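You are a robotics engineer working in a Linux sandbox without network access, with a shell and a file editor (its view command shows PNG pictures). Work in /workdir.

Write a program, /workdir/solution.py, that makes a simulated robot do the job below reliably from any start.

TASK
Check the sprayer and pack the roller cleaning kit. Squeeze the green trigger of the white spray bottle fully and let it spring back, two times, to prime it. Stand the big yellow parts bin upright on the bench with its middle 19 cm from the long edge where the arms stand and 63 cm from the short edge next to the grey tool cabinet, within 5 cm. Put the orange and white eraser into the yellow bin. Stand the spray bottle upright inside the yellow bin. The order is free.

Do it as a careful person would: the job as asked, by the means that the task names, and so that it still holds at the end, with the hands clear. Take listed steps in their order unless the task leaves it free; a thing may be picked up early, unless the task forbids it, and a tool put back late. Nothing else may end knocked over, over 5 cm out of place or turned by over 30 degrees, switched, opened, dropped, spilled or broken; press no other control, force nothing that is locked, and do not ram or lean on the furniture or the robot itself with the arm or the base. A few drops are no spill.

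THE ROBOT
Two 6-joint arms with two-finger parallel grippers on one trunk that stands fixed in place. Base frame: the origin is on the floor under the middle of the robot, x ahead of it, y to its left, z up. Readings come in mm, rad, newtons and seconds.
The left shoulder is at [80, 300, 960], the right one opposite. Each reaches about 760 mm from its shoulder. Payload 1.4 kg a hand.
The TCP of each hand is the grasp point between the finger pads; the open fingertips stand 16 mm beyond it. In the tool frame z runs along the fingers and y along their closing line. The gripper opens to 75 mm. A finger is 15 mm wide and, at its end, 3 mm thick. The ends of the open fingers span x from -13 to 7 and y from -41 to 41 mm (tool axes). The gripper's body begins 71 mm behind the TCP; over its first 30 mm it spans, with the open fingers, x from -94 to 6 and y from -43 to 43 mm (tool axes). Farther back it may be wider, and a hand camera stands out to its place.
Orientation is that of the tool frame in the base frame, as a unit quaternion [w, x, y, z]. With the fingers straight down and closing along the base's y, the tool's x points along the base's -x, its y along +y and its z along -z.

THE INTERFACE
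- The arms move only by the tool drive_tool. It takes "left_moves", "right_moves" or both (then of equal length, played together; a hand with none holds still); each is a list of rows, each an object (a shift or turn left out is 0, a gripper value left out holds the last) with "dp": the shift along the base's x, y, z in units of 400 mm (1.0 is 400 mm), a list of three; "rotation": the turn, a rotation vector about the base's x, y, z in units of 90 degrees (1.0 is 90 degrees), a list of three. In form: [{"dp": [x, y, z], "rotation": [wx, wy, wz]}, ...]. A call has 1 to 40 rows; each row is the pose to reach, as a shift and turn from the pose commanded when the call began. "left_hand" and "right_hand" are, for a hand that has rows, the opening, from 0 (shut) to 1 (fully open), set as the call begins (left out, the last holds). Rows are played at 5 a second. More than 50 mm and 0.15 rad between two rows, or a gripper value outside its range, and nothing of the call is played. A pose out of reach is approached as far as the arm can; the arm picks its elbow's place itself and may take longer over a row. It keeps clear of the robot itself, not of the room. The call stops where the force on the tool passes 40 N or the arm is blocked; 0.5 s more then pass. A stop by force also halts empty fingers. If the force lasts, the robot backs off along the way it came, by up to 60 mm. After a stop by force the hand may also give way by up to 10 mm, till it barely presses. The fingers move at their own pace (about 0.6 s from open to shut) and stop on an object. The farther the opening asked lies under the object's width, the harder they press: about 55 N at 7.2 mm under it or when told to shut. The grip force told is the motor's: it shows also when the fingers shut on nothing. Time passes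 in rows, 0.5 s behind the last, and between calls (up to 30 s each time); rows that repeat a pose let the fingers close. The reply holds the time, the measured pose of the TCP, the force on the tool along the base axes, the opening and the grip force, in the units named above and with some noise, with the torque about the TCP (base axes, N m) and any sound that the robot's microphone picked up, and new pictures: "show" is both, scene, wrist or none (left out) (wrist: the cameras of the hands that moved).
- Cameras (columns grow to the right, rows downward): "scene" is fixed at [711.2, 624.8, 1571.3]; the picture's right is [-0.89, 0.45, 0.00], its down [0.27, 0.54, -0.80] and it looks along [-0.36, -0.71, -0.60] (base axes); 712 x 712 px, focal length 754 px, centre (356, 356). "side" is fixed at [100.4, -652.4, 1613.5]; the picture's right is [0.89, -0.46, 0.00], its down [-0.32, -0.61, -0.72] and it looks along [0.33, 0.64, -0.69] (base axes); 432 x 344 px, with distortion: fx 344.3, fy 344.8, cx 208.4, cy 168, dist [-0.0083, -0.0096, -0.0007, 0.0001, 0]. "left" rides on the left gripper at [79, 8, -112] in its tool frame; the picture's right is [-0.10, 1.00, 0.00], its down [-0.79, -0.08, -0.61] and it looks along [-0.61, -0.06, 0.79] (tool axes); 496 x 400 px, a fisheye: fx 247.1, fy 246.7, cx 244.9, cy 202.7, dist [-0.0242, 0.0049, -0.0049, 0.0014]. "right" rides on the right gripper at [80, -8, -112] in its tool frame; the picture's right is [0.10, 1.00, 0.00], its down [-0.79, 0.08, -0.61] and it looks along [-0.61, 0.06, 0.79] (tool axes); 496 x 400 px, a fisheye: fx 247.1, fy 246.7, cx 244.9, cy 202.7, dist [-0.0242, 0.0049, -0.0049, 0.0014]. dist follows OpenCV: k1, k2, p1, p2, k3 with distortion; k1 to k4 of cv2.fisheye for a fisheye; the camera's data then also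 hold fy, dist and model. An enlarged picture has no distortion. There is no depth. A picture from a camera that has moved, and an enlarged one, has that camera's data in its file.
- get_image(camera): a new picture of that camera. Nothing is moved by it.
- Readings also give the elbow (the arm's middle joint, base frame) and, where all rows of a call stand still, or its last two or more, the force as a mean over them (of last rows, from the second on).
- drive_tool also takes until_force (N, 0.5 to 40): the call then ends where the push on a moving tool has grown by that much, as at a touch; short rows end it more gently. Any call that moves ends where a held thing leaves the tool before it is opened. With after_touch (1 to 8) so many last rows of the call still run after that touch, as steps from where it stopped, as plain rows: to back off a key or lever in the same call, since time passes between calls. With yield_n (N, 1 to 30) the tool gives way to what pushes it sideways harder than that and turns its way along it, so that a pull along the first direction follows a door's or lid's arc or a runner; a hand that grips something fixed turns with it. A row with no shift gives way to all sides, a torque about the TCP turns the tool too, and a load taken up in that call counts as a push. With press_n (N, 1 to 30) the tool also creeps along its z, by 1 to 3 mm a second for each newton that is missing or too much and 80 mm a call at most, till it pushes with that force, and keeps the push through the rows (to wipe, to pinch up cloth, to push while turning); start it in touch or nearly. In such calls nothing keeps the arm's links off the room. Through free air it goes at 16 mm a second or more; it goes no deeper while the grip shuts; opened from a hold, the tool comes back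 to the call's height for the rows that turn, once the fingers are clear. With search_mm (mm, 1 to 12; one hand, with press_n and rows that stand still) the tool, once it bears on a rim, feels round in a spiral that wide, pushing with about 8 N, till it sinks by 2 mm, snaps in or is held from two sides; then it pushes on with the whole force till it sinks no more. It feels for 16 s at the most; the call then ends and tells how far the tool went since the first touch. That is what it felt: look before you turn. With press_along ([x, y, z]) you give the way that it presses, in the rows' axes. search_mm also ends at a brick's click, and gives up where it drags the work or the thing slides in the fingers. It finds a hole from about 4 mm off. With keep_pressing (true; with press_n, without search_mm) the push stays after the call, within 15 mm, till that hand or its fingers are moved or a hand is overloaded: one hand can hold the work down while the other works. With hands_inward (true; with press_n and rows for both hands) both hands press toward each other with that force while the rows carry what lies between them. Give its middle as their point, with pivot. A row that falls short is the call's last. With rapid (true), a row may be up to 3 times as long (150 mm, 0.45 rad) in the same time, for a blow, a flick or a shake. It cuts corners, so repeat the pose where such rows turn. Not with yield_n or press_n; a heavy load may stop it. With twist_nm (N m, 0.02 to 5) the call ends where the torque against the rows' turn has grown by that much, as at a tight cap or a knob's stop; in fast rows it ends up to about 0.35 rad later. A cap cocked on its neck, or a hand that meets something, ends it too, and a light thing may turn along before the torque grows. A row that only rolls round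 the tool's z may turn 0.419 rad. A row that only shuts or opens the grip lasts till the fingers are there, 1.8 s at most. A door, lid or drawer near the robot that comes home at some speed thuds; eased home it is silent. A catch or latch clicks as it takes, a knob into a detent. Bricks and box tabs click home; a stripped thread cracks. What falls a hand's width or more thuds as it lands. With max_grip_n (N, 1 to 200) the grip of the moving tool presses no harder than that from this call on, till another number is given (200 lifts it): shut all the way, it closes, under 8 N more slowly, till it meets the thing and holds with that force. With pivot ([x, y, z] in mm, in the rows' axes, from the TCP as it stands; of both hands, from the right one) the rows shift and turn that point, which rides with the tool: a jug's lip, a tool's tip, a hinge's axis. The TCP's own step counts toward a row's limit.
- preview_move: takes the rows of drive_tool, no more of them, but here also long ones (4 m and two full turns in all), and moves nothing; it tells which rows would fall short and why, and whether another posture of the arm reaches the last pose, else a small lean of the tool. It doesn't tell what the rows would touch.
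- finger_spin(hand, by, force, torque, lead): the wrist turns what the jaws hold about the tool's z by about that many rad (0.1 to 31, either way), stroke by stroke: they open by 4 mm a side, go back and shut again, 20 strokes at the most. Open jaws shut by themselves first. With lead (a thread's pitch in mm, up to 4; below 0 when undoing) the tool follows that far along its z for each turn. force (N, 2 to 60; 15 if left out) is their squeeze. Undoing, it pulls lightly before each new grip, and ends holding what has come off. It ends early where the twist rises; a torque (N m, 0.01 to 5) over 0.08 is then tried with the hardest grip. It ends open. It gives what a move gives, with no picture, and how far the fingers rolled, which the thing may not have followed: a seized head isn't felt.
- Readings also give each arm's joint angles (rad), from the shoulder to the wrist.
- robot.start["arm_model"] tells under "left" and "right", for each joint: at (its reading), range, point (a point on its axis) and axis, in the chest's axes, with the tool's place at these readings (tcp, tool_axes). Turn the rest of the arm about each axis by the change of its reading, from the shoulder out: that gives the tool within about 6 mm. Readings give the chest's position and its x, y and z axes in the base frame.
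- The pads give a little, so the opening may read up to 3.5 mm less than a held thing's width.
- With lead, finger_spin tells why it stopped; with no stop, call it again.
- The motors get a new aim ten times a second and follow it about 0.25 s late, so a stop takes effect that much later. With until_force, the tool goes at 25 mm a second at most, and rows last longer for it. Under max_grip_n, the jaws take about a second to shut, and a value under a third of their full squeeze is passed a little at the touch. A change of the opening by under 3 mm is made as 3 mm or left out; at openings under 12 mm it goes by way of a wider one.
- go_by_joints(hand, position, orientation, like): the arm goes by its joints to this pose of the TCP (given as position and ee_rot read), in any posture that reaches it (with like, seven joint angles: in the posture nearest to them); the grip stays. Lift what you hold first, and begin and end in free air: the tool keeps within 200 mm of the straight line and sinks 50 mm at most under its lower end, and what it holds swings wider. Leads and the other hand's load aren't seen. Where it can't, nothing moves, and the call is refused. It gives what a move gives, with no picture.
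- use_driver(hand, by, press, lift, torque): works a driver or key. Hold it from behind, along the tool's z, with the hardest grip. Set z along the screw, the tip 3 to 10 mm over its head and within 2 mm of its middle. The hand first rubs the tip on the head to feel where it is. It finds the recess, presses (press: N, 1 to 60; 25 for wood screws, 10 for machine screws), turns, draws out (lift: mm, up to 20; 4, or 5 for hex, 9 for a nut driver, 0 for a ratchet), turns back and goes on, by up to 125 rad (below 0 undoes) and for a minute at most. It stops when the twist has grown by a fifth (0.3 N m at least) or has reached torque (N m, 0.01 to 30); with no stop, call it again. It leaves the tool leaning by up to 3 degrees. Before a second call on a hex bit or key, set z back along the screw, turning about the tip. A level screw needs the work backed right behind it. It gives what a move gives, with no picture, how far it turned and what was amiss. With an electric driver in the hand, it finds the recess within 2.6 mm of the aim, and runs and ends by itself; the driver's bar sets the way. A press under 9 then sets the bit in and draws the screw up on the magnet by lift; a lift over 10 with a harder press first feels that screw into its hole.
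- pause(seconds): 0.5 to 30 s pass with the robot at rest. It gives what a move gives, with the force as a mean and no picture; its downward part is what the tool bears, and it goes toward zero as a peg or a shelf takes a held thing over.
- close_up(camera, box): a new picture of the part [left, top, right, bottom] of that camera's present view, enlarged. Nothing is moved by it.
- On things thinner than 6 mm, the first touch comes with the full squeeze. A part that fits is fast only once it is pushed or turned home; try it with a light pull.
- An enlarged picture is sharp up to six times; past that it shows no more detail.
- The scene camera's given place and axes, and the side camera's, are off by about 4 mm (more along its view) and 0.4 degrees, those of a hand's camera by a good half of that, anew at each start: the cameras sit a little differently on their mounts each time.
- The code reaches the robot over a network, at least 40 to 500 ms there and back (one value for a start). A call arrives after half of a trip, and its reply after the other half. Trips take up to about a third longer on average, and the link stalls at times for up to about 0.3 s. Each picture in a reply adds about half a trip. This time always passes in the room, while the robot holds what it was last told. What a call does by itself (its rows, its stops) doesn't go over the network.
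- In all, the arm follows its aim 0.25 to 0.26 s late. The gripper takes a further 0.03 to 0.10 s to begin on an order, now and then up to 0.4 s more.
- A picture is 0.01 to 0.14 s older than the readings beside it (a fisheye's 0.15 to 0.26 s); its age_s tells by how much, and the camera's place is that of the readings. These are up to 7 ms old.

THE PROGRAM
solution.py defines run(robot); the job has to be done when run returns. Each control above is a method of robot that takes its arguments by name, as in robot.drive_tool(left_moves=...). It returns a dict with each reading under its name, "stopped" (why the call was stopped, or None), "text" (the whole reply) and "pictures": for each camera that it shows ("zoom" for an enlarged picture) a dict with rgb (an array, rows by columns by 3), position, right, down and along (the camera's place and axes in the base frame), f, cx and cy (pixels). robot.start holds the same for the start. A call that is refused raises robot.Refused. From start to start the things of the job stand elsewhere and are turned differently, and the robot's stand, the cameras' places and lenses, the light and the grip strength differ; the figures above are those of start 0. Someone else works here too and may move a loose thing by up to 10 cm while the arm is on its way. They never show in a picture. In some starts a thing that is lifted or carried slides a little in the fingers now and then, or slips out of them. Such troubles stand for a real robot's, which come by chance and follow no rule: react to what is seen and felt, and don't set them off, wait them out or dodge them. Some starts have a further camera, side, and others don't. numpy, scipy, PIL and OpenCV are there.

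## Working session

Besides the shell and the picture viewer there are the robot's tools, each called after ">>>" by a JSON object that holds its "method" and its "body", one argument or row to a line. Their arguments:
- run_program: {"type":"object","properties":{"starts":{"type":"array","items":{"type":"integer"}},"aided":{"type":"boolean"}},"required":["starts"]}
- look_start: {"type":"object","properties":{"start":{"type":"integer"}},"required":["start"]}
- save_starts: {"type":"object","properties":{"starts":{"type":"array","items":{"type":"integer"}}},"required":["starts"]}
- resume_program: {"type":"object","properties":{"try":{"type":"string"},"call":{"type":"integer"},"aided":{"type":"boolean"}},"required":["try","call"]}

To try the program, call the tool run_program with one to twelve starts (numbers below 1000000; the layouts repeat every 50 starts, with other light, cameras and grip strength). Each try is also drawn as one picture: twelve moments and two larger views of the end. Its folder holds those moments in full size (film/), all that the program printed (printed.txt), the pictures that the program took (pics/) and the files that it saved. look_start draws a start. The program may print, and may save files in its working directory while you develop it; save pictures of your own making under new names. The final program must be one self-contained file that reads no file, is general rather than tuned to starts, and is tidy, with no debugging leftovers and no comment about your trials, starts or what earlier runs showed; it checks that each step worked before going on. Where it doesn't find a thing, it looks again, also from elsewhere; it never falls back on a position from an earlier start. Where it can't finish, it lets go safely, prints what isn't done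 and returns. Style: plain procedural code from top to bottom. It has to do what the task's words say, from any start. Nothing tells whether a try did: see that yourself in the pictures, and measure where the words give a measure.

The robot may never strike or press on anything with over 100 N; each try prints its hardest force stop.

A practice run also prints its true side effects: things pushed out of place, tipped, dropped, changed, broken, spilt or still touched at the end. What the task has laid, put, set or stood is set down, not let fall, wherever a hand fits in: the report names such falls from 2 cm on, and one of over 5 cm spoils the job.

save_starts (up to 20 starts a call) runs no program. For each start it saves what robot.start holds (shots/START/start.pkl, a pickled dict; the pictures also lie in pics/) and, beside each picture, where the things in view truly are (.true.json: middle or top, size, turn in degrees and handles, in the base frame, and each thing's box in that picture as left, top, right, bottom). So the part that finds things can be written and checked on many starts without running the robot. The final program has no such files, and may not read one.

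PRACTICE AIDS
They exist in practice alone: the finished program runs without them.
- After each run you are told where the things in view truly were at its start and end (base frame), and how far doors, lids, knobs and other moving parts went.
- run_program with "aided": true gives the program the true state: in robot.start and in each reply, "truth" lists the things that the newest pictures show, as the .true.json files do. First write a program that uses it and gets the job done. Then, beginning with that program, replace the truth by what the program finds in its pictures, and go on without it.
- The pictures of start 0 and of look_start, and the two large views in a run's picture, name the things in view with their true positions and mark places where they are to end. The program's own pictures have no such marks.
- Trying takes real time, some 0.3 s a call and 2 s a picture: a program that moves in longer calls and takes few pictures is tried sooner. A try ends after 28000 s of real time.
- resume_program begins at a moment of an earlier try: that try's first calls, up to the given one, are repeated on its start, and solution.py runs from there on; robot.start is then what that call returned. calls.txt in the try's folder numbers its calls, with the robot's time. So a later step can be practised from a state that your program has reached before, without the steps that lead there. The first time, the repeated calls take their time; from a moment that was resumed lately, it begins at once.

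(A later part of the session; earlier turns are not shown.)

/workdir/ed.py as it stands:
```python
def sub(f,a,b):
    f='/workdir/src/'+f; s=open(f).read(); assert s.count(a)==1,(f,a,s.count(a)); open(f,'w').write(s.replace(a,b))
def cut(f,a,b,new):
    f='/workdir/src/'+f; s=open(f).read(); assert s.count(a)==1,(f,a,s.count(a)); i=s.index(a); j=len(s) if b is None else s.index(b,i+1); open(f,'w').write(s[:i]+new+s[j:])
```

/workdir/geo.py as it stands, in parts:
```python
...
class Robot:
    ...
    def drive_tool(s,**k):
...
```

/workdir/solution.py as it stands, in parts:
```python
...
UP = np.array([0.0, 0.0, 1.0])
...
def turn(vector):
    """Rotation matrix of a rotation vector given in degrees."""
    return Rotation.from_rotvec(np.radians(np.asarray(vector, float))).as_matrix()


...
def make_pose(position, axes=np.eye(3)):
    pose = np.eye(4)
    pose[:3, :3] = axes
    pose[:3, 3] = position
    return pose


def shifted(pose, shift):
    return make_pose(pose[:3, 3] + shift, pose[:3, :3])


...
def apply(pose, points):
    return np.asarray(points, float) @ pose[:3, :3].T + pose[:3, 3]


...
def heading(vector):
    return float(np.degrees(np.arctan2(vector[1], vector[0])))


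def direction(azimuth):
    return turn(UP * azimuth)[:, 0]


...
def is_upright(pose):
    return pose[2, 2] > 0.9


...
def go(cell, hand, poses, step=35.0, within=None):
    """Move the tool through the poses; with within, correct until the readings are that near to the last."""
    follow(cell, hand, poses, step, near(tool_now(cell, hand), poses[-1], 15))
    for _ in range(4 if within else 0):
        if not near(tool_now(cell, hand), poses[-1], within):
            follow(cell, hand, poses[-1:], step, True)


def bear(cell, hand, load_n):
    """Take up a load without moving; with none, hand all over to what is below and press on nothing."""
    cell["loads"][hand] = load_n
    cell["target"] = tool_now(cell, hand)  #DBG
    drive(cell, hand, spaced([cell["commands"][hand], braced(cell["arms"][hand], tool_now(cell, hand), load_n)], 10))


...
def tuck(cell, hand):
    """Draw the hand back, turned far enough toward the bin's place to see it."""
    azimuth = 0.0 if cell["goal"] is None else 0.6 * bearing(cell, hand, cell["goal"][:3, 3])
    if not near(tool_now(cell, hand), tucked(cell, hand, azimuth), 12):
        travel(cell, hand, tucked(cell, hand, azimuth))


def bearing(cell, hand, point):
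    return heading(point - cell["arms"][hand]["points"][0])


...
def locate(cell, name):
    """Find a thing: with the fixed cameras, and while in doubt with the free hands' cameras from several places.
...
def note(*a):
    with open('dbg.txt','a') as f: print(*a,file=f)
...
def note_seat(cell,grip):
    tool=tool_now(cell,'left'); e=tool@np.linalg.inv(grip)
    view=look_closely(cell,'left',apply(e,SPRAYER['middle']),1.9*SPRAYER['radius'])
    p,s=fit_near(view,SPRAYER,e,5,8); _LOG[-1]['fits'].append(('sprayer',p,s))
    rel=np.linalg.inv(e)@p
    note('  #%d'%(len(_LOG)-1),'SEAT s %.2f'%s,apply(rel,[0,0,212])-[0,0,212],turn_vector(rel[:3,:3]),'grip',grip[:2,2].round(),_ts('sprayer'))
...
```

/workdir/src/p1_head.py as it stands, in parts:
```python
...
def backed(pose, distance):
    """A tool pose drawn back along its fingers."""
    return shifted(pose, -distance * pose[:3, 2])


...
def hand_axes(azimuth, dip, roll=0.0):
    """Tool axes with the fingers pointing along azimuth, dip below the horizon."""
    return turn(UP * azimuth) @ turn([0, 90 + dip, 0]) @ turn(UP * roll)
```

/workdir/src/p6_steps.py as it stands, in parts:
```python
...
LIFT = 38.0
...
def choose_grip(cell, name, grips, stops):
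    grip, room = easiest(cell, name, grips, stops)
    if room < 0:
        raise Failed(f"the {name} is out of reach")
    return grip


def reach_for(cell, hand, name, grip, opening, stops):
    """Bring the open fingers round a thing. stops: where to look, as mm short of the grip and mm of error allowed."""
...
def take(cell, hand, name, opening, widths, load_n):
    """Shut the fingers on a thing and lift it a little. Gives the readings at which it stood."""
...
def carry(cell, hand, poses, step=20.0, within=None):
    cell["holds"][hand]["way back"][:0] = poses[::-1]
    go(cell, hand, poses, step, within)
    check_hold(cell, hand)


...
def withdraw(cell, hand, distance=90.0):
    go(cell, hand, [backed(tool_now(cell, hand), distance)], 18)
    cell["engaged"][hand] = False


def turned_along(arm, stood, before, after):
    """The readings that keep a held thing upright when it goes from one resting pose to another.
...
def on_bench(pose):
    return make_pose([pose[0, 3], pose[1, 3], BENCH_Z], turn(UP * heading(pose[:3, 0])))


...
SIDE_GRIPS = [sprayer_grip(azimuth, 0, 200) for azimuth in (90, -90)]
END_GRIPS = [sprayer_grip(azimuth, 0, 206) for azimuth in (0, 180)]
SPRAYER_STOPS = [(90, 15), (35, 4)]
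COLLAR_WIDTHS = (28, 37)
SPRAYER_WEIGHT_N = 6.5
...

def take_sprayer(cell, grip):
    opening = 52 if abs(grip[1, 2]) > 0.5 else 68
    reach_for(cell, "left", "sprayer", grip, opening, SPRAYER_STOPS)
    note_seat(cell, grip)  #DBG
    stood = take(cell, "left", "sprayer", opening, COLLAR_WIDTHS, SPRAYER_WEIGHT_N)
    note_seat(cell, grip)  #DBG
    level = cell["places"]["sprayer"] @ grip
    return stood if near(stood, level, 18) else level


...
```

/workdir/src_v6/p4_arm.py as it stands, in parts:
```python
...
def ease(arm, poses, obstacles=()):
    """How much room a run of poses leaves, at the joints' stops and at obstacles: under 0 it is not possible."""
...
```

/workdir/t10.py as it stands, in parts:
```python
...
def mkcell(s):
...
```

>>> {"method": "resume_program", "body": {
  "try": "022_start25",
  "call": 197,
  "aided": true
}}

```text
start 25: the program crashed; ended at 357 s after 47 calls; force stops 0; side effects: none; picture: runs/025_start25/film.png
truly, at the start (base frame, mm): cleaner spray trigger middle [460.0, 258.0, 1085.0], turned to -0.0 degrees (shut 0.0, open 20.0); parts bin middle [440.0, -283.0, 922.0], turned -1.0 degrees; workbench front strip top [460.0, 200.0, 860.0], turned -90.0 degrees; eraser middle [505.0, 189.0, 866.0], turned 152.0 degrees; cleaner spray middle [480.0, 288.0, 995.0], turned 57.0 degrees; yellow disc left tip middle [630.0, -384.0, 861.0], turned to -0.0 degrees (shut 0.0, open 50.0); yellow disc left wing middle [626.0, -409.0, 861.0], turned to -0.0 degrees (shut 0.0, open 50.0); small hex key middle [641.0, -181.0, 861.0], turned -75.0 degrees; yellow disc right tip middle [655.0, -375.0, 861.0], turned to -0.0 degrees (shut 0.0, open 50.0); yellow scoring disc middle [657.0, -420.0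, 861.0], turned 110.0 degrees; yellow disc right wing middle [674.0, -391.0, 861.0], turned to -0.0 degrees (shut 0.0, open 50.0); blue disc right wing middle [645.0, -151.0, 861.0], turned to -0.0 degrees (shut 0.0, open 50.0); tommy bar middle [695.0, -270.0, 863.0], turned 8.0 degrees; blue disc right tip middle [669.0, -160.0, 861.0], turned to -0.0 degrees (shut 0.0, open 50.0); blue scoring disc middle [651.0, -118.0, 861.0], turned -50.0 degrees; blue disc left tip middle [689.0, -144.0, 861.0], turned to -0.0 degrees (shut 0.0, open 50.0)
truly, at the end (base frame, mm): cleaner spray trigger middle [497.0, 390.0, 1085.0], turned to -0.0 degrees (shut 0.0, open 20.0); parts bin middle [524.0, -20.0, 923.0], turned -112.0 degrees; workbench front strip top [460.0, 200.0, 860.0], turned -90.0 degrees; eraser middle [463.0, 5.0, 870.0], turned 159.0 degrees; cleaner spray middle [489.0, 426.0, 995.0], turned 103.0 degrees; blue scoring disc middle [651.0, -118.0, 861.0], turned -50.0 degrees; blue disc right wing middle [645.0, -151.0, 861.0], turned to -0.0 degrees (shut 0.0, open 50.0); blue disc left wing middle [685.0, -119.0, 861.0], turned to -0.0 degrees (shut 0.0, open 50.0); small hex key middle [641.0, -181.0, 861.0], turned -75.0 degrees; blue disc right tip middle [669.0, -160.0, 861.0], turned to -0.0 degrees (shut 0.0, open 50.0); blue disc left tip middle [689.0, -144.0, 861.0], turned to -0.0 degrees (shut 0.0, open 50.0); right anvil wheel middle [800.0, 60.0, 912.0], turned to -0.0 degrees (shut 0.0, open 360.0); right collar screw middle [782.0, 165.0, 914.0], turned to 0.0 degrees (shut 0.0, open 540.0); roller sleeve middle [800.0, 191.0, 912.0], slid to 0.0 (shut 0.0, open 55.0); grooved roller middle [800.0, 192.0, 912.0], turned to -0.0 degrees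 (shut 0.0, open 360.0); plain shaft middle [800.0, 200.0, 912.0], turned to -0.0 degrees (shut 0.0, open 360.0)
truly, parts that move: cleaner spray trigger turns from 0 (shut) to 20 (open) degrees: -0 at the start, -0 to -0 on the way, -0 at the end; yellow disc left tip turns from 0 (shut) to 50 (open) degrees: -0 at the start, -0 to -0 on the way, -0 at the end; yellow disc left wing turns from 0 (shut) to 50 (open) degrees: -0 at the start, -0 to -0 on the way, -0 at the end; yellow disc right tip turns from 0 (shut) to 50 (open) degrees: -0 at the start, -0 to -0 on the way, -0 at the end; yellow disc right wing turns from 0 (shut) to 50 (open) degrees: -0 at the start, -0 to -0 on the way, -0 at the end; blue disc right wing turns from 0 (shut) to 50 (open) degrees: -0 at the start, -0 to -0 on the way, -0 at the end; blue disc right tip turns from 0 (shut) to 50 (open) degrees: -0 at the start, -0 to -0 on the way, -0 at the end; blue disc left tip turns from 0 (shut) to 50 (open) degrees: -0 at the start, -0 to -0 on the way, -0 at the end
Traceback (most recent call last):
  File "solution.py", line 1681, in run
    _run2(R())
    ~~~~~^^^^^
  File "solution.py", line 1665, in run
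    try: _run(robot)
         ~~~~^^^^^^^
  File "solution.py", line 1597, in run
    work(cell)
    ~~~~^^^^^^
  File "solution.py", line 1674, in work
    _work(cell)
    ~~~~~^^^^^^
  File "solution.py", line 1556, in work
    pack_sprayer(cell)
    ~~~~~~~~~~~~^^^^^^
  File "solution.py", line 1492, in pack_sprayer
    park_sprayer(cell)
    ~~~~~~~~~~~~^^^^^^
  File "solution.py", line 1161, in park_sprayer
    options.append((min(working_room(cell, after), 12) - 2 * twist - level_gap(after, before) / 200, after))
                        ~~~~~~~~~~~~^^^^^^^^^^^^^
  File "solution.py", line 1129, in working_room
    gaps = [level_gap(pose, cell["places"]["eraser"]) - 150, level_gap(pose, cell["goal"]) - 380]
                            ~~~~~~~~~~~~~~^^^^^^^^^^
KeyError: 'eraser'
```

```bash
cd /workdir && d=$(ls -d runs/* | tail -1); awk '/SEAT/{f=1} f{print} /TROUBLE|free spot/{exit}' $d/dbg.txt | sed 's/  */ /g' | cut -c1-150 | head -40
```

```text
 #10 SEAT s 0.92 [-1. -0.4 -2.5] [ 3.7 0.5 -1.6] grip [0. 1.] T [324, 409] y-133.0 t81 z858.0
 t329 l [ 462. 414. 1102.] err [ 7.2 -1.7 -10.5] [-7.5 16.7 17.9] lead [ 5. 5. 54.] F [ 5. -0. -4.] op 32.2 
 t332 l [ 454. 416. 1106.] lead [-1. -1. 49.] F [ 4. 1. -2.] op 32.2 
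 t334 l [ 454. 416. 1107.] err [-0.1 0. 1.7] [-0.3 -0.3 -0.2] lead [-5. -1. 82.] F [ 2. 2. -9.] op 32.2 
 #11 left sprayer [462.2 418.5 906.8] y-77 lean [-10. -4.3] s 0.83 T [488, 417] y98.0 t8 z856.0
held at [ 0.3 -8.1 200.6] [-3.7 56.5 -6.7]
 t336 l [ 453. 416. 1106.] err [1. 1.2 5.4] [ 0.9 -1.3 -0.1] lead [-2. -1. 76.] F [ 2. 1. -10.] op 32.2 
 t337 l [ 452. 415. 1106.] err [0.1 0.4 4.9] [ 0.2 -0.6 -0.1] lead [-0. -1. 70.] F [ 2. 1. -10.] op 32.2 
 t340 l [ 454. 418. 1103.] err [ 1.3 3.1 47.9] [ 2.3 -7.5 0.7] lead [ 2. -2. 33.] F [2. 2. 0.] op 32.2 
 t342 l [ 453. 418. 1102.] err [-1. 0.8 -1.1] [0.2 0.2 0.3] lead [ 1. -1. 1.] F [ 1. 1. -2.] op 32.2 
 #12 REST [ 0.3 3.9 27.8] T [485, 418] y103.0 t4 z858.0
 t343 l [ 452. 418. 1102.] err [-0.3 0.1 0.2] [0.1 0. 0.1] lead [ 0. -0. -0.] F [ 3. 1. -0.] op 32.2 
 t345 l [ 451. 421. 1102.] lead [ 1. -3. -0.] F [ 4. 2. -1.] op 52.2 
 #13 left sprayer [469. 430.1 903.1] y-72 lean [-9.6 -0.9] s 0.86 T [488, 423] y103.0 t1 z859.0
 t348 l [ 378. 395. 1120.] err [-0.3 0.4 5.5] [ 0.6 -0.5 -0.2] lead [ 0. -0. -5.] F [2. 1. 1.] op 52.2 
 t351 l [ 278. 217. 1072.] err [-1.6 0.8 1.9] [-0.2 -0.6 -0. ] lead [ 2. -1. -2.] F [-0. 0. -1.] op 52.2 
 #15 scene sprayer [491. 423.7 859.9] y-76 lean [ 0. -0.] s 0.95 T [489, 426] y103.0 t0 z860.0
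 #16 right bin [526.7 -26.6 859. ] y158 lean [ 0.8 -0.9] s 0.97 T [524, -20] y-112.0 t0 z860.0
 t357 l [ 443. 16. 1058.] err [-3.9 2.2 3.3] [-0.2 0.7 -0.4] lead [ 4. -2. -3.] F [-1. 2. -1.] op 52.2 
 #17 left bin [514.1 -35.6 885.6] y159 lean [-3.6 6.9] s 0.92 T [524, -20] y-112.0 t0 z860.0
 #18 left eraser [447.7 -20.7 893.4] y159 lean [-3.7 3.1] s 0.90 T [463, 5] y159.0 t0 z864.0
eraser in bin frame raw [71.2 0.5 5.8] 0.5908430880055099
eraser in bin frame [70.3 1.3 3.5] 0.5908430880055099 T [65.9 -0.3]
 #19 right bin [526.8 -26.6 859.3] y158 lean [ 0.8 -0.9] s 0.96 T [524, -20] y-112.0 t0 z860.0
free spot (-30, -4) 19.081140780402283
```

```bash
cd /workdir && python3 - <<'E'
from ed import *
sub('p6_steps.py','''    reach_for(cell, "left", "sprayer", grip, 52, SPRAYER_STOPS)
    take(cell, "left", "sprayer", 52, COLLAR_WIDTHS, SPRAYER_WEIGHT_N / 2)
    note_seat(cell, grip)  #DBG
    carry(cell, "left", [shifted(step @ grip, 1.5 * LIFT * UP) for step in way[1:]], 14)
    rest = way[-1] @ grip
    if is_upright(way[-1]):
        bear(cell, "left", SPRAYER_WEIGHT_N)
''','''    take_sprayer(cell, grip)
    carry(cell, "left", [shifted(step @ grip, 1.6 * LIFT * UP) for step in way[1:]], 14)
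    rest = way[-1] @ grip
    if is_upright(way[-1]):
''')
E
cat >> fall_test.py <<'E'
if mode=='topple':
    s+='''
_find=find_sprayer
def find_sprayer(cell):
    if "toppled" not in cell:
        cell["toppled"]=True
        k=int(abs(cell["robot"].start["right_position"][1])*10)%4
        rng=np.random.default_rng(int(abs(cell["robot"].start["left_position"][1])*10))
        swing,side=[(45,1),(-45,-1),(10,1),(-10,-1)][k]
        before=on_bench(locate(cell,"sprayer")); locate(cell,"eraser")
        grip=choose_grip(cell,"sprayer",END_GRIPS+SIDE_GRIPS,SPRAYER_STOPS)
        spot=apply(cell["bench"],[rng.uniform(150,200),rng.uniform(330,420)-side*60,0])
        az=bearing(cell,"left",spot)+swing
        after=make_pose(spot,turn(UP*(az-heading(grip[:3,2]))))
        stood=take_sprayer(cell,grip)
        rest=turned_along(cell["arms"]["left"],stood,before,after)
        carry(cell,"left",[shifted(rest,LIFT*UP)],16)
        axes=turn(-side*direction(az)*42)
        go(cell,"left",[shifted(make_pose(spot-axes@spot,axes)@rest,22*UP)],16)
        cell["loads"]["left"]=0.0; bear(cell,"left",0.0)
        cell["now"]=cell["robot"].drive_tool(left_moves=[{"dp":[0,0,0]}]*8,left_hand=1.0); cell["holds"]["left"]=None
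        withdraw(cell,"left",70); tuck(cell,"left"); note("TOPPLED",k,az)
    _find(cell)
'''
    open('solution.py','w').write(s)
E
python3 fall_test.py topple; python3 - <<'E'
import pickle
for s in list(range(20))+[21,22,23]:
    st=pickle.load(open(f'/workdir/shots/{s}/start.pkl','rb')); print(s,int(abs(st["right_position"][1])*10)%4,end='; ')
E
```

```text
0 0; 1 1; 2 0; 3 3; 4 0; 5 3; 6 3; 7 0; 8 1; 9 1; 10 1; 11 0; 12 1; 13 0; 14 1; 15 2; 16 1; 17 2; 18 0; 19 1; 21 3; 22 1; 23 2; 
```

>>> {"method": "run_program", "body": {
  "starts": [1,3,5,8,11,14],
  "aided": true
}}

```text
start 1: the program ran to its end; ended at 626 s after 384 calls; force stops 0; side effects: none; picture: runs/026_start1/film.png
truly, at the start (base frame, mm): cleaner spray trigger middle [674.0, 269.0, 1085.0], turned to -0.0 degrees (shut 0.0, open 20.0); parts bin middle [530.0, -270.0, 922.0], turned -90.0 degrees; workbench front strip top [510.0, 150.0, 860.0], turned -90.0 degrees; eraser middle [505.0, 219.0, 866.0], turned 156.0 degrees; cleaner spray middle [638.0, 279.0, 995.0], turned 163.0 degrees; light test card middle [685.0, 480.0, 860.0], its own corners [[658.0, 523.0, 860.0], [664.0, 433.0, 860.0], [712.0, 437.0, 860.0], [706.0, 527.0, 860.0]], 100% lying open; small hex key middle [691.0, -231.0, 861.0], turned -75.0 degrees; yellow disc left tip middle [680.0, -434.0, 861.0], turned to -0.0 degrees (shut 0.0, open 50.0); yellow disc left wing middle [676.0, -459.0, 861.0], turned to -0.0 degrees (shut 0.0, open 50.0); blue disc right wing middle [695.0, -201.0, 861.0], turned to -0.0 degrees (shut 0.0, open 50.0); medium test card middle [685.0, 590.0, 860.0], its own corners [[666.0, 637.0, 860.0], [656.0, 548.0, 860.0], [704.0, 543.0, 860.0], [714.0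, 632.0, 860.0]], 100% lying open; blue scoring disc middle [701.0, -168.0, 861.0], turned -50.0 degrees; yellow disc right tip middle [705.0, -425.0, 861.0], turned to -0.0 degrees (shut 0.0, open 50.0); blue disc right tip middle [719.0, -210.0, 861.0], turned to -0.0 degrees (shut 0.0, open 50.0); yellow scoring disc middle [707.0, -470.0, 861.0], turned 110.0 degrees; tommy bar middle [745.0, -320.0, 863.0], turned 8.0 degrees
truly, at the end (base frame, mm): cleaner spray trigger middle [470.0, 530.0, 885.0], turned to -0.0 degrees (shut 0.0, open 20.0); parts bin middle [530.0, -270.0, 922.0], turned -90.0 degrees; workbench front strip top [510.0, 150.0, 860.0], turned -90.0 degrees; eraser middle [505.0, 219.0, 866.0], turned 156.0 degrees; cleaner spray middle [524.0, 449.0, 887.0], turned 11.0 degrees
truly, parts that move: cleaner spray trigger turns from 0 (shut) to 20 (open) degrees: -0 at the start, -0 to -0 on the way, -0 at the end; yellow disc left tip turns from 0 (shut) to 50 (open) degrees: -0 at the start, -0 to -0 on the way, -0 at the end; yellow disc left wing turns from 0 (shut) to 50 (open) degrees: -0 at the start, -0 to -0 on the way, -0 at the end; blue disc right wing turns from 0 (shut) to 50 (open) degrees: -0 at the start, -0 to -0 on the way, -0 at the end; yellow disc right tip turns from 0 (shut) to 50 (open) degrees: -0 at the start, -0 to -0 on the way, -0 at the end; blue disc right tip turns from 0 (shut) to 50 (open) degrees: -0 at the start, -0 to -0 on the way, -0 at the end; yellow disc right wing turns from 0 (shut) to 50 (open) degrees: -0 at the start, -0 to -0 on the way, -0 at the end; blue disc left tip turns from 0 (shut) to 50 (open) degrees: -0 at the start, -0 to -0 on the way, -0 at the end
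Trouble: the fallen sprayer is out of reach.
Trouble: the fallen sprayer is out of reach.
Trouble: the fallen sprayer is out of reach.
Trouble: the fallen sprayer is out of reach.
Trouble: the fallen sprayer is out of reach.
Trouble: the fallen sprayer is out of reach.
Trouble: the fallen sprayer is out of reach.
Trouble: the fallen sprayer is out of reach.
Trouble: the fallen sprayer is out of reach.
Trouble: the fallen sprayer is out of reach.
Not done: prime the sprayer, stand the bin at its place, put the eraser into the bin, stand the sprayer in the bin

start 3: the program ran to its end; ended at 592 s after 394 calls; force stops 0; side effects: none; picture: runs/026_start3/film.png
truly, at the start (base frame, mm): cleaner spray trigger middle [621.0, 268.0, 1085.0], turned to -0.0 degrees (shut 0.0, open 20.0); parts bin middle [532.0, -249.0, 922.0], turned -89.0 degrees; workbench front strip top [510.0, 150.0, 860.0], turned -90.0 degrees; eraser middle [447.0, 109.0, 866.0], turned 149.0 degrees; cleaner spray middle [631.0, 304.0, 995.0], turned 74.0 degrees; light test card middle [685.0, 480.0, 860.0], its own corners [[658.0, 523.0, 860.0], [664.0, 433.0, 860.0], [712.0, 437.0, 860.0], [706.0, 527.0, 860.0]], 100% lying open; small hex key middle [691.0, -231.0, 861.0], turned -75.0 degrees; yellow disc left tip middle [680.0, -434.0, 861.0], turned to -0.0 degrees (shut 0.0, open 50.0); blue disc right wing middle [695.0, -201.0, 861.0], turned to -0.0 degrees (shut 0.0, open 50.0); yellow disc left wing middle [676.0, -459.0, 861.0], turned to -0.0 degrees (shut 0.0, open 50.0); medium test card middle [685.0, 590.0, 860.0], its own corners [[666.0, 637.0, 860.0], [656.0, 548.0, 860.0], [704.0, 543.0, 860.0], [714.0, 632.0, 860.0]], 100% lying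 open; blue scoring disc middle [701.0, -168.0, 861.0], turned -50.0 degrees; yellow disc right tip middle [705.0, -425.0, 861.0], turned to -0.0 degrees (shut 0.0, open 50.0); blue disc right tip middle [719.0, -210.0, 861.0], turned to -0.0 degrees (shut 0.0, open 50.0); yellow scoring disc middle [707.0, -470.0, 861.0], turned 110.0 degrees; tommy bar middle [745.0, -320.0, 863.0], turned 8.0 degrees
truly, at the end (base frame, mm): cleaner spray trigger middle [436.0, 517.0, 885.0], turned to -0.0 degrees (shut 0.0, open 20.0); parts bin middle [532.0, -249.0, 922.0], turned -89.0 degrees; workbench front strip top [510.0, 150.0, 860.0], turned -90.0 degrees; eraser middle [447.0, 109.0, 866.0], turned 149.0 degrees; cleaner spray middle [501.0, 445.0, 887.0], turned 20.0 degrees
truly, parts that move: cleaner spray trigger turns from 0 (shut) to 20 (open) degrees: -0 at the start, -0 to -0 on the way, -0 at the end; yellow disc left tip turns from 0 (shut) to 50 (open) degrees: -0 at the start, -0 to -0 on the way, -0 at the end; blue disc right wing turns from 0 (shut) to 50 (open) degrees: -0 at the start, -0 to -0 on the way, -0 at the end; yellow disc left wing turns from 0 (shut) to 50 (open) degrees: -0 at the start, -0 to -0 on the way, -0 at the end; yellow disc right tip turns from 0 (shut) to 50 (open) degrees: -0 at the start, -0 to -0 on the way, -0 at the end; blue disc right tip turns from 0 (shut) to 50 (open) degrees: -0 at the start, -0 to -0 on the way, -0 at the end; yellow disc right wing turns from 0 (shut) to 50 (open) degrees: -0 at the start, -0 to -0 on the way, -0 at the end; blue disc left tip turns from 0 (shut) to 50 (open) degrees: -0 at the start, -0 to -0 on the way, -0 at the end
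Trouble: the fallen sprayer is out of reach.
Trouble: the fallen sprayer is out of reach.
Trouble: the fallen sprayer is out of reach.
Trouble: the fallen sprayer is out of reach.
Trouble: the fallen sprayer is out of reach.
Trouble: the fallen sprayer is out of reach.
Trouble: the fallen sprayer is out of reach.
Trouble: the fallen sprayer is out of reach.
Trouble: the fallen sprayer is out of reach.
Trouble: the fallen sprayer is out of reach.
Not done: prime the sprayer, stand the bin at its place, put the eraser into the bin, stand the sprayer in the bin

start 5: the program ran to its end; ended at 344 s after 194 calls; force stops 0; side effects: none; picture: runs/026_start5/film.png
truly, at the start (base frame, mm): cleaner spray trigger middle [517.0, 382.0, 1085.0], turned to -0.0 degrees (shut 0.0, open 20.0); parts bin middle [459.0, -223.0, 922.0], turned -179.0 degrees; workbench front strip top [510.0, 150.0, 860.0], turned -90.0 degrees; eraser middle [480.0, 196.0, 866.0], turned 134.0 degrees; cleaner spray middle [536.0, 350.0, 995.0], turned -60.0 degrees; yellow disc left wing middle [676.0, -459.0, 861.0], turned to -0.0 degrees (shut 0.0, open 50.0); yellow disc left tip middle [680.0, -434.0, 861.0], turned to -0.0 degrees (shut 0.0, open 50.0); yellow disc right tip middle [705.0, -425.0, 861.0], turned to -0.0 degrees (shut 0.0, open 50.0); yellow scoring disc middle [707.0, -470.0, 861.0], turned 110.0 degrees; yellow disc right wing middle [724.0, -441.0, 861.0], turned to -0.0 degrees (shut 0.0, open 50.0); small hex key middle [691.0, -231.0, 861.0], turned -75.0 degrees; tommy bar middle [745.0, -320.0, 863.0], turned 8.0 degrees; blue disc right wing middle [695.0, -201.0, 861.0], turned to -0.0 degrees (shut 0.0, open 50.0); blue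 disc right tip middle [719.0, -210.0, 861.0], turned to -0.0 degrees (shut 0.0, open 50.0); blue scoring disc middle [701.0, -168.0, 861.0], turned -50.0 degrees; light test card middle [685.0, 480.0, 860.0], its own corners [[658.0, 523.0, 860.0], [664.0, 433.0, 860.0], [712.0, 437.0, 860.0], [706.0, 527.0, 860.0]], 100% lying open
truly, at the end (base frame, mm): cleaner spray trigger middle [522.0, 184.0, 885.0], turned to -0.0 degrees (shut 0.0, open 20.0); parts bin middle [459.0, -223.0, 922.0], turned -179.0 degrees; workbench front strip top [510.0, 150.0, 860.0], turned -90.0 degrees; eraser middle [480.0, 196.0, 866.0], turned 134.0 degrees; cleaner spray middle [534.0, 280.0, 887.0], turned 15.0 degrees
truly, parts that move: cleaner spray trigger turns from 0 (shut) to 20 (open) degrees: -0 at the start, -0 to -0 on the way, -0 at the end; yellow disc left wing turns from 0 (shut) to 50 (open) degrees: -0 at the start, -0 to -0 on the way, -0 at the end; yellow disc left tip turns from 0 (shut) to 50 (open) degrees: -0 at the start, -0 to -0 on the way, -0 at the end; yellow disc right tip turns from 0 (shut) to 50 (open) degrees: -0 at the start, -0 to -0 on the way, -0 at the end; yellow disc right wing turns from 0 (shut) to 50 (open) degrees: -0 at the start, -0 to -0 on the way, -0 at the end; blue disc right wing turns from 0 (shut) to 50 (open) degrees: -0 at the start, -0 to -0 on the way, -0 at the end; blue disc right tip turns from 0 (shut) to 50 (open) degrees: -0 at the start, -0 to -0 on the way, -0 at the end; blue disc left tip turns from 0 (shut) to 50 (open) degrees: -0 at the start, -0 to -0 on the way, -0 at the end
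Trouble: the fallen sprayer is out of reach.
Trouble: the fallen sprayer is out of reach.
Trouble: the fallen sprayer is out of reach.
Trouble: the fallen sprayer is out of reach.
Trouble: the fallen sprayer is out of reach.
Trouble: the fallen sprayer is out of reach.
Trouble: the fallen sprayer is out of reach.
Trouble: the fallen sprayer is out of reach.
Trouble: the fallen sprayer is out of reach.
Trouble: the fallen sprayer is out of reach.
Not done: prime the sprayer, stand the bin at its place, put the eraser into the bin, stand the sprayer in the bin

start 8: the program ran to its end; ended at 294 s after 158 calls; force stops 0; side effects: none; picture: runs/026_start8/film.png
truly, at the start (base frame, mm): cleaner spray trigger middle [556.0, 248.0, 1085.0], turned to -0.0 degrees (shut 0.0, open 20.0); parts bin middle [511.0, -257.0, 922.0], turned -89.0 degrees; workbench front strip top [510.0, 150.0, 860.0], turned -90.0 degrees; eraser middle [437.0, 190.0, 866.0], turned -143.0 degrees; cleaner spray middle [543.0, 283.0, 995.0], turned 111.0 degrees; yellow disc left wing middle [676.0, -459.0, 861.0], turned to -0.0 degrees (shut 0.0, open 50.0); yellow disc left tip middle [680.0, -434.0, 861.0], turned to -0.0 degrees (shut 0.0, open 50.0); yellow disc right tip middle [705.0, -425.0, 861.0], turned to -0.0 degrees (shut 0.0, open 50.0); yellow scoring disc middle [707.0, -470.0, 861.0], turned 110.0 degrees; yellow disc right wing middle [724.0, -441.0, 861.0], turned to -0.0 degrees (shut 0.0, open 50.0); small hex key middle [691.0, -231.0, 861.0], turned -75.0 degrees; tommy bar middle [745.0, -320.0, 863.0], turned 8.0 degrees; blue disc right wing middle [695.0, -201.0, 861.0], turned to -0.0 degrees (shut 0.0, open 50.0); blue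 disc right tip middle [719.0, -210.0, 861.0], turned to -0.0 degrees (shut 0.0, open 50.0); blue scoring disc middle [701.0, -168.0, 861.0], turned -50.0 degrees; blue disc left tip middle [739.0, -194.0, 861.0], turned to -0.0 degrees (shut 0.0, open 50.0)
truly, at the end (base frame, mm): cleaner spray trigger middle [393.0, 497.0, 885.0], turned to -0.0 degrees (shut 0.0, open 20.0); parts bin middle [511.0, -257.0, 922.0], turned -89.0 degrees; workbench front strip top [510.0, 150.0, 860.0], turned -90.0 degrees; eraser middle [437.0, 190.0, 866.0], turned -143.0 degrees; cleaner spray middle [480.0, 454.0, 887.0], turned 42.0 degrees; small hex key middle [691.0, -231.0, 861.0], turned -75.0 degrees
truly, parts that move: cleaner spray trigger turns from 0 (shut) to 20 (open) degrees: -0 at the start, -0 to -0 on the way, -0 at the end; yellow disc left wing turns from 0 (shut) to 50 (open) degrees: -0 at the start, -0 to -0 on the way, -0 at the end; yellow disc left tip turns from 0 (shut) to 50 (open) degrees: -0 at the start, -0 to -0 on the way, -0 at the end; yellow disc right tip turns from 0 (shut) to 50 (open) degrees: -0 at the start, -0 to -0 on the way, -0 at the end; yellow disc right wing turns from 0 (shut) to 50 (open) degrees: -0 at the start, -0 to -0 on the way, -0 at the end; blue disc right wing turns from 0 (shut) to 50 (open) degrees: -0 at the start, -0 to -0 on the way, -0 at the end; blue disc right tip turns from 0 (shut) to 50 (open) degrees: -0 at the start, -0 to -0 on the way, -0 at the end; blue disc left tip turns from 0 (shut) to 50 (open) degrees: -0 at the start, -0 to -0 on the way, -0 at the end
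Trouble: row 1 steps farther than a row can; nothing moved.
Trouble: the left arm was stopped in row 35 (left hand): the held thing left the tool; the commanded pose is now the measured one.
Trouble: the fallen sprayer is out of reach.
Trouble: the fallen sprayer is out of reach.
Trouble: the fallen sprayer is out of reach.
Trouble: the fallen sprayer is out of reach.
Trouble: the fallen sprayer is out of reach.
Trouble: the fallen sprayer is out of reach.
Trouble: the fallen sprayer is out of reach.
Trouble: the fallen sprayer is out of reach.
Not done: prime the sprayer, stand the bin at its place, put the eraser into the bin, stand the sprayer in the bin

start 11: the program ran to its end; ended at 469 s after 254 calls; force stops 0; side effects: none; picture: runs/026_start11/film.png
truly, at the start (base frame, mm): cleaner spray trigger middle [585.0, 149.0, 1085.0], turned to -0.0 degrees (shut 0.0, open 20.0); parts bin middle [517.0, -347.0, 922.0], turned -1.0 degrees; workbench front strip top [510.0, 150.0, 860.0], turned -90.0 degrees; eraser middle [418.0, 209.0, 866.0], turned -78.0 degrees; cleaner spray middle [622.0, 154.0, 995.0], turned 8.0 degrees; light test card middle [685.0, 480.0, 860.0], its own corners [[658.0, 523.0, 860.0], [664.0, 433.0, 860.0], [712.0, 437.0, 860.0], [706.0, 527.0, 860.0]], 100% lying open; small hex key middle [691.0, -231.0, 861.0], turned -75.0 degrees; yellow disc left tip middle [680.0, -434.0, 861.0], turned to -0.0 degrees (shut 0.0, open 50.0); blue disc right wing middle [695.0, -201.0, 861.0], turned to -0.0 degrees (shut 0.0, open 50.0); yellow disc left wing middle [676.0, -459.0, 861.0], turned to -0.0 degrees (shut 0.0, open 50.0); medium test card middle [685.0, 590.0, 860.0], its own corners [[666.0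, 637.0, 860.0], [656.0, 548.0, 860.0], [704.0, 543.0, 860.0], [714.0, 632.0, 860.0]], 100% lying open; blue scoring disc middle [701.0, -168.0, 861.0], turned -50.0 degrees; yellow disc right tip middle [705.0, -425.0, 861.0], turned to -0.0 degrees (shut 0.0, open 50.0); blue disc right tip middle [719.0, -210.0, 861.0], turned to -0.0 degrees (shut 0.0, open 50.0); yellow scoring disc middle [707.0, -470.0, 861.0], turned 110.0 degrees; tommy bar middle [745.0, -320.0, 863.0], turned 8.0 degrees
truly, at the end (base frame, mm): cleaner spray trigger middle [580.0, -87.0, 1089.0], turned to -0.0 degrees (shut 0.0, open 20.0); parts bin middle [581.0, -74.0, 922.0], turned -125.0 degrees; workbench front strip top [510.0, 150.0, 860.0], turned -90.0 degrees; eraser middle [528.0, -40.0, 870.0], turned -36.0 degrees; cleaner spray middle [610.0, -108.0, 999.0], turned -35.0 degrees; small hex key middle [691.0, -231.0, 861.0], turned -75.0 degrees
truly, parts that move: cleaner spray trigger turns from 0 (shut) to 20 (open) degrees: -0 at the start, -0 to 20 on the way, -0 at the end; yellow disc left tip turns from 0 (shut) to 50 (open) degrees: -0 at the start, -0 to -0 on the way, -0 at the end; blue disc right wing turns from 0 (shut) to 50 (open) degrees: -0 at the start, -0 to -0 on the way, -0 at the end; yellow disc left wing turns from 0 (shut) to 50 (open) degrees: -0 at the start, -0 to -0 on the way, -0 at the end; yellow disc right tip turns from 0 (shut) to 50 (open) degrees: -0 at the start, -0 to -0 on the way, -0 at the end; blue disc right tip turns from 0 (shut) to 50 (open) degrees: -0 at the start, -0 to -0 on the way, -0 at the end; yellow disc right wing turns from 0 (shut) to 50 (open) degrees: -0 at the start, -0 to -0 on the way, -0 at the end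; blue disc left tip turns from 0 (shut) to 50 (open) degrees: -0 at the start, -0 to -0 on the way, -0 at the end
Trouble: the left arm was stopped in row 7 (left hand): the held thing left the tool; the commanded pose is now the measured one.
Trouble: the right arm was stopped in row 7 (right hand): the held thing left the tool; the commanded pose is now the measured one.
Trouble: the left arm was stopped in row 7 (left hand): the held thing left the tool; the commanded pose is now the measured one.
Trouble: the left arm was stopped in row 16 (left hand): the held thing left the tool; the commanded pose is now the measured one.
Done: the sprayer is primed and stands, with the eraser, in the bin at its place.

start 14: the program ran to its end; ended at 265 s after 159 calls; force stops 0; side effects: none; picture: runs/026_start14/film.png
truly, at the start (base frame, mm): cleaner spray trigger middle [593.0, 95.0, 1085.0], turned to -0.0 degrees (shut 0.0, open 20.0); parts bin middle [530.0, -270.0, 922.0], turned -90.0 degrees; workbench front strip top [510.0, 150.0, 860.0], turned -90.0 degrees; eraser middle [404.0, 253.0, 866.0], turned -56.0 degrees; cleaner spray middle [624.0, 115.0, 995.0], turned 32.0 degrees; small hex key middle [691.0, -231.0, 861.0], turned -75.0 degrees; yellow disc left tip middle [680.0, -434.0, 861.0], turned to -0.0 degrees (shut 0.0, open 50.0); blue disc right wing middle [695.0, -201.0, 861.0], turned to -0.0 degrees (shut 0.0, open 50.0); yellow disc left wing middle [676.0, -459.0, 861.0], turned to -0.0 degrees (shut 0.0, open 50.0); light test card middle [685.0, 480.0, 860.0], its own corners [[658.0, 523.0, 860.0], [664.0, 433.0, 860.0], [712.0, 437.0, 860.0], [706.0, 527.0, 860.0]], 100% lying open; blue scoring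 disc middle [701.0, -168.0, 861.0], turned -50.0 degrees; yellow disc right tip middle [705.0, -425.0, 861.0], turned to -0.0 degrees (shut 0.0, open 50.0); blue disc right tip middle [719.0, -210.0, 861.0], turned to -0.0 degrees (shut 0.0, open 50.0); yellow scoring disc middle [707.0, -470.0, 861.0], turned 110.0 degrees; tommy bar middle [745.0, -320.0, 863.0], turned 8.0 degrees; yellow disc right wing middle [724.0, -441.0, 861.0], turned to -0.0 degrees (shut 0.0, open 50.0)
truly, at the end (base frame, mm): cleaner spray trigger middle [526.0, 254.0, 885.0], turned to -0.0 degrees (shut 0.0, open 20.0); parts bin middle [530.0, -270.0, 922.0], turned -90.0 degrees; workbench front strip top [510.0, 150.0, 860.0], turned -90.0 degrees; eraser middle [407.0, 255.0, 866.0], turned -54.0 degrees; cleaner spray middle [500.0, 348.0, 887.0], turned 174.0 degrees
truly, parts that move: cleaner spray trigger turns from 0 (shut) to 20 (open) degrees: -0 at the start, -0 to -0 on the way, -0 at the end; yellow disc left tip turns from 0 (shut) to 50 (open) degrees: -0 at the start, -0 to -0 on the way, -0 at the end; blue disc right wing turns from 0 (shut) to 50 (open) degrees: -0 at the start, -0 to -0 on the way, -0 at the end; yellow disc left wing turns from 0 (shut) to 50 (open) degrees: -0 at the start, -0 to -0 on the way, -0 at the end; yellow disc right tip turns from 0 (shut) to 50 (open) degrees: -0 at the start, -0 to -0 on the way, -0 at the end; blue disc right tip turns from 0 (shut) to 50 (open) degrees: -0 at the start, -0 to -0 on the way, -0 at the end; yellow disc right wing turns from 0 (shut) to 50 (open) degrees: -0 at the start, -0 to -0 on the way, -0 at the end; blue disc left tip turns from 0 (shut) to 50 (open) degrees: -0 at the start, -0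 to -0 on the way, -0 at the end
Trouble: row 1 steps farther than a row can; nothing moved.
Trouble: the sprayer is not where it was seen.
Trouble: the fallen sprayer is out of reach.
Trouble: the fallen sprayer is out of reach.
Trouble: the fallen sprayer is out of reach.
Trouble: the fallen sprayer is out of reach.
Trouble: the fallen sprayer is out of reach.
Trouble: the fallen sprayer is out of reach.
Trouble: the fallen sprayer is out of reach.
Trouble: the fallen sprayer is out of reach.
Not done: prime the sprayer, stand the bin at its place, put the eraser into the bin, stand the sprayer in the bin
```

```bash
cd /workdir && for s in 8 14; do echo == $s; grep -B6 -A3 "row 1 steps" runs/026_start$s/dbg.txt | sed 's/  */ /g' | cut -c1-150; done; for s in 1 3 5 8 11 14; do echo == $s; grep -E "TOPPLED|righting|held at" runs/026_start$s/dbg.txt | head -6;  awk '/TOPPLED/{f=1} f{print} /TROUBLE|righting/{if(f)exit}' runs/026_start$s/dbg.txt | grep " sprayer " | sed 's/  */ /g' | awk '{for(i=1;i<=NF;i++) if($i=="s") printf "%s:%s ",$2,$(i+1)}'; echo; done
```

```text
== 8
 t107 l [436. 318. 887.] lead [-2. -1. -4.] F [-3. -1. 2.] op 32.5 
 t109 l [436. 318. 889.] err [ 0.2 -0.2 1.8] [-0.2 -0.1 0.2] lead [ 7. -3. 18.] F [-0. 0. -6.] op 32.5 
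 t112 l [438. 317. 925.] err [ 2.3 -0.6 0.5] [-0.2 -0.4 0.4] lead [ 3. -3. 19.] F [ 1. 1. -7.] op 32.5 
 #27 SEAT s 0.85 [ 0. 3.4 -1.2] [-9.7 -0. -1.8] grip [ 0. -1.] T [473, 377] y153.0 t80 z856.0
OUT OF REACH ['row 38 (row 38: joint 4 at its end (1 is at the shoulder); short by 11.0 mm and 0.052 rad)']
 t121 l [479. 521. 977.] err [-23.5 1.5 23.2] [ 3.4 -5. 15.2] lead [ 3. 6. 24.] F [-5. -2. -5.] op 32.5 
TROUBLE row 1 steps farther than a row can; nothing moved
OUT OF REACH ['row 2 (row 2: joint 4 at its end (1 is at the shoulder); short by 5.0 mm and 0.035 rad)']
 t123 l [473. 517. 963.] err [ 37.6 198.9 38.4] [ 6.2 2.1 -123.9] lead [ 3. 6. 23.] F [-13. -4. -9.] op 32.5 
 t132 l [445. 321. 907.] err [ 9.1 3. -7.1] [ -1.5 -7.2 -11.6] lead [-3. 8. 30.] F [ 7. 2. -3.] op 32.5 
== 14
 t119 l [419. 279. 902.] lead [ 2. -0. 4.] F [-1. -0. -0.] op 32.4 
 t121 l [421. 279. 904.] err [1.3 0.1 2.1] [ 0.2 -0.3 0.1] lead [14. 3. 20.] F [-0. 0. -4.] op 32.4 
 t124 l [422. 276. 936.] err [ 2.6 -2.9 -3.2] [-0.9 -0. -0. ] lead [11. 6. 26.] F [ 2. 0. -8.] op 32.4 
 #30 SEAT s 0.82 [ 1. -1.2 0.3] [-4.1 -1. -0.7] grip [ 0. -1.] T [448, 342] y155.0 t81 z857.0
OUT OF REACH ['row 11 (row 11: joint 4 at its end (1 is at the shoulder); short by 11.0 mm and 0.052 rad)']
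 t127 l [ 471. 303. 1010.] err [ -30.6 -175.4 -105.8] [ 39.4 93.2 -108.4] lead [ 7. 0. 20.] F [ -7. -1. -11.] op 32.4 
TROUBLE row 1 steps farther than a row can; nothing moved
OUT OF REACH ['row 2 (row 2: joint 4 at its end (1 is at the shoulder); short by 5.0 mm and 0.052 rad)']
 t129 l [ 472. 304. 1012.] err [52.2 25.3 71.8] [-18.2 -0.3 26.1] lead [ 7. 0. 20.] F [ -6. -1. -10.] op 32.4 
 t133 l [400. 284. 932.] err [-19.9 4.5 3.1] [3.7 3.7 4. ] lead [34. -1. 19.] F [ 3. -1. -2.] op 32.4 
== 1
TOPPLED 1 -27.362665139796064
righting 180 0 85 [530.  418.8 860. ] -143.82635708264925
scene:0.43 side:0.47 scene:0.87 
== 3
TOPPLED 3 3.3499421370494815
righting 180 0 85 [525.5 419.8 860. ] -132.99997380783813
scene:0.38 side:0.29 scene:0.93 
== 5
TOPPLED 3 5.137457519366789
scene:0.32 side:0.25 scene:0.85 
== 8
TOPPLED 1 -25.757897595180253
righting 180 0 85 [519.2 421.  860. ] -117.45351907649197
righting 180 0 85 [519.2 421.  860. ] -118.69774846976865
scene:0.37 side:0.35 scene:0.88 
== 11

== 14
TOPPLED 1 -28.45143213211948
righting 0 96.0 30 [511.4 491.4 860. ] -115.66014390533378
righting 0 96.0 0 [511.4 491.4 860. ] -114.12295565219516
scene:0.40 side:0.53 scene:0.89 
```

```bash
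cd /workdir && cat > t52.py <<'E'
from t10 import *
cell=mkcell(1); arm=cell['arms']['left']
for dip in (90,80,70,60):
    print(dip,[(r,round(ease(arm,[backed(make_pose([80+r,300,890],hand_axes(0,dip)),b) for b in (90,0)]))) for r in range(380,680,30)])
for z in (1060,1120): print('level',z,[(r,round(ease(arm,[make_pose([80+r,300,z],hand_axes(0,-6))]))) for r in range(300,680,40)])
E
python3 t52.py
```

```text
90 [(380, -1), (410, -1), (440, -1), (470, -1), (500, -1), (530, -1), (560, -1), (590, -1), (620, -1), (650, -1)]
80 [(380, 16), (410, 12), (440, 5), (470, -1), (500, -1), (530, -1), (560, -1), (590, -1), (620, -1), (650, -1)]
70 [(380, 32), (410, 30), (440, 27), (470, 23), (500, 16), (530, -1), (560, -1), (590, -1), (620, -1), (650, -1)]
60 [(380, 48), (410, 47), (440, 46), (470, 44), (500, 41), (530, 37), (560, 12), (590, -1), (620, -1), (650, -1)]
level 1060 [(300, 11), (340, 16), (380, 22), (420, 30), (460, 33), (500, 34), (540, 37), (580, 40), (620, 45), (660, 50)]
level 1120 [(300, 24), (340, 28), (380, 33), (420, 39), (460, 47), (500, 49), (540, 50), (580, 53), (620, 56), (660, 62)]
```

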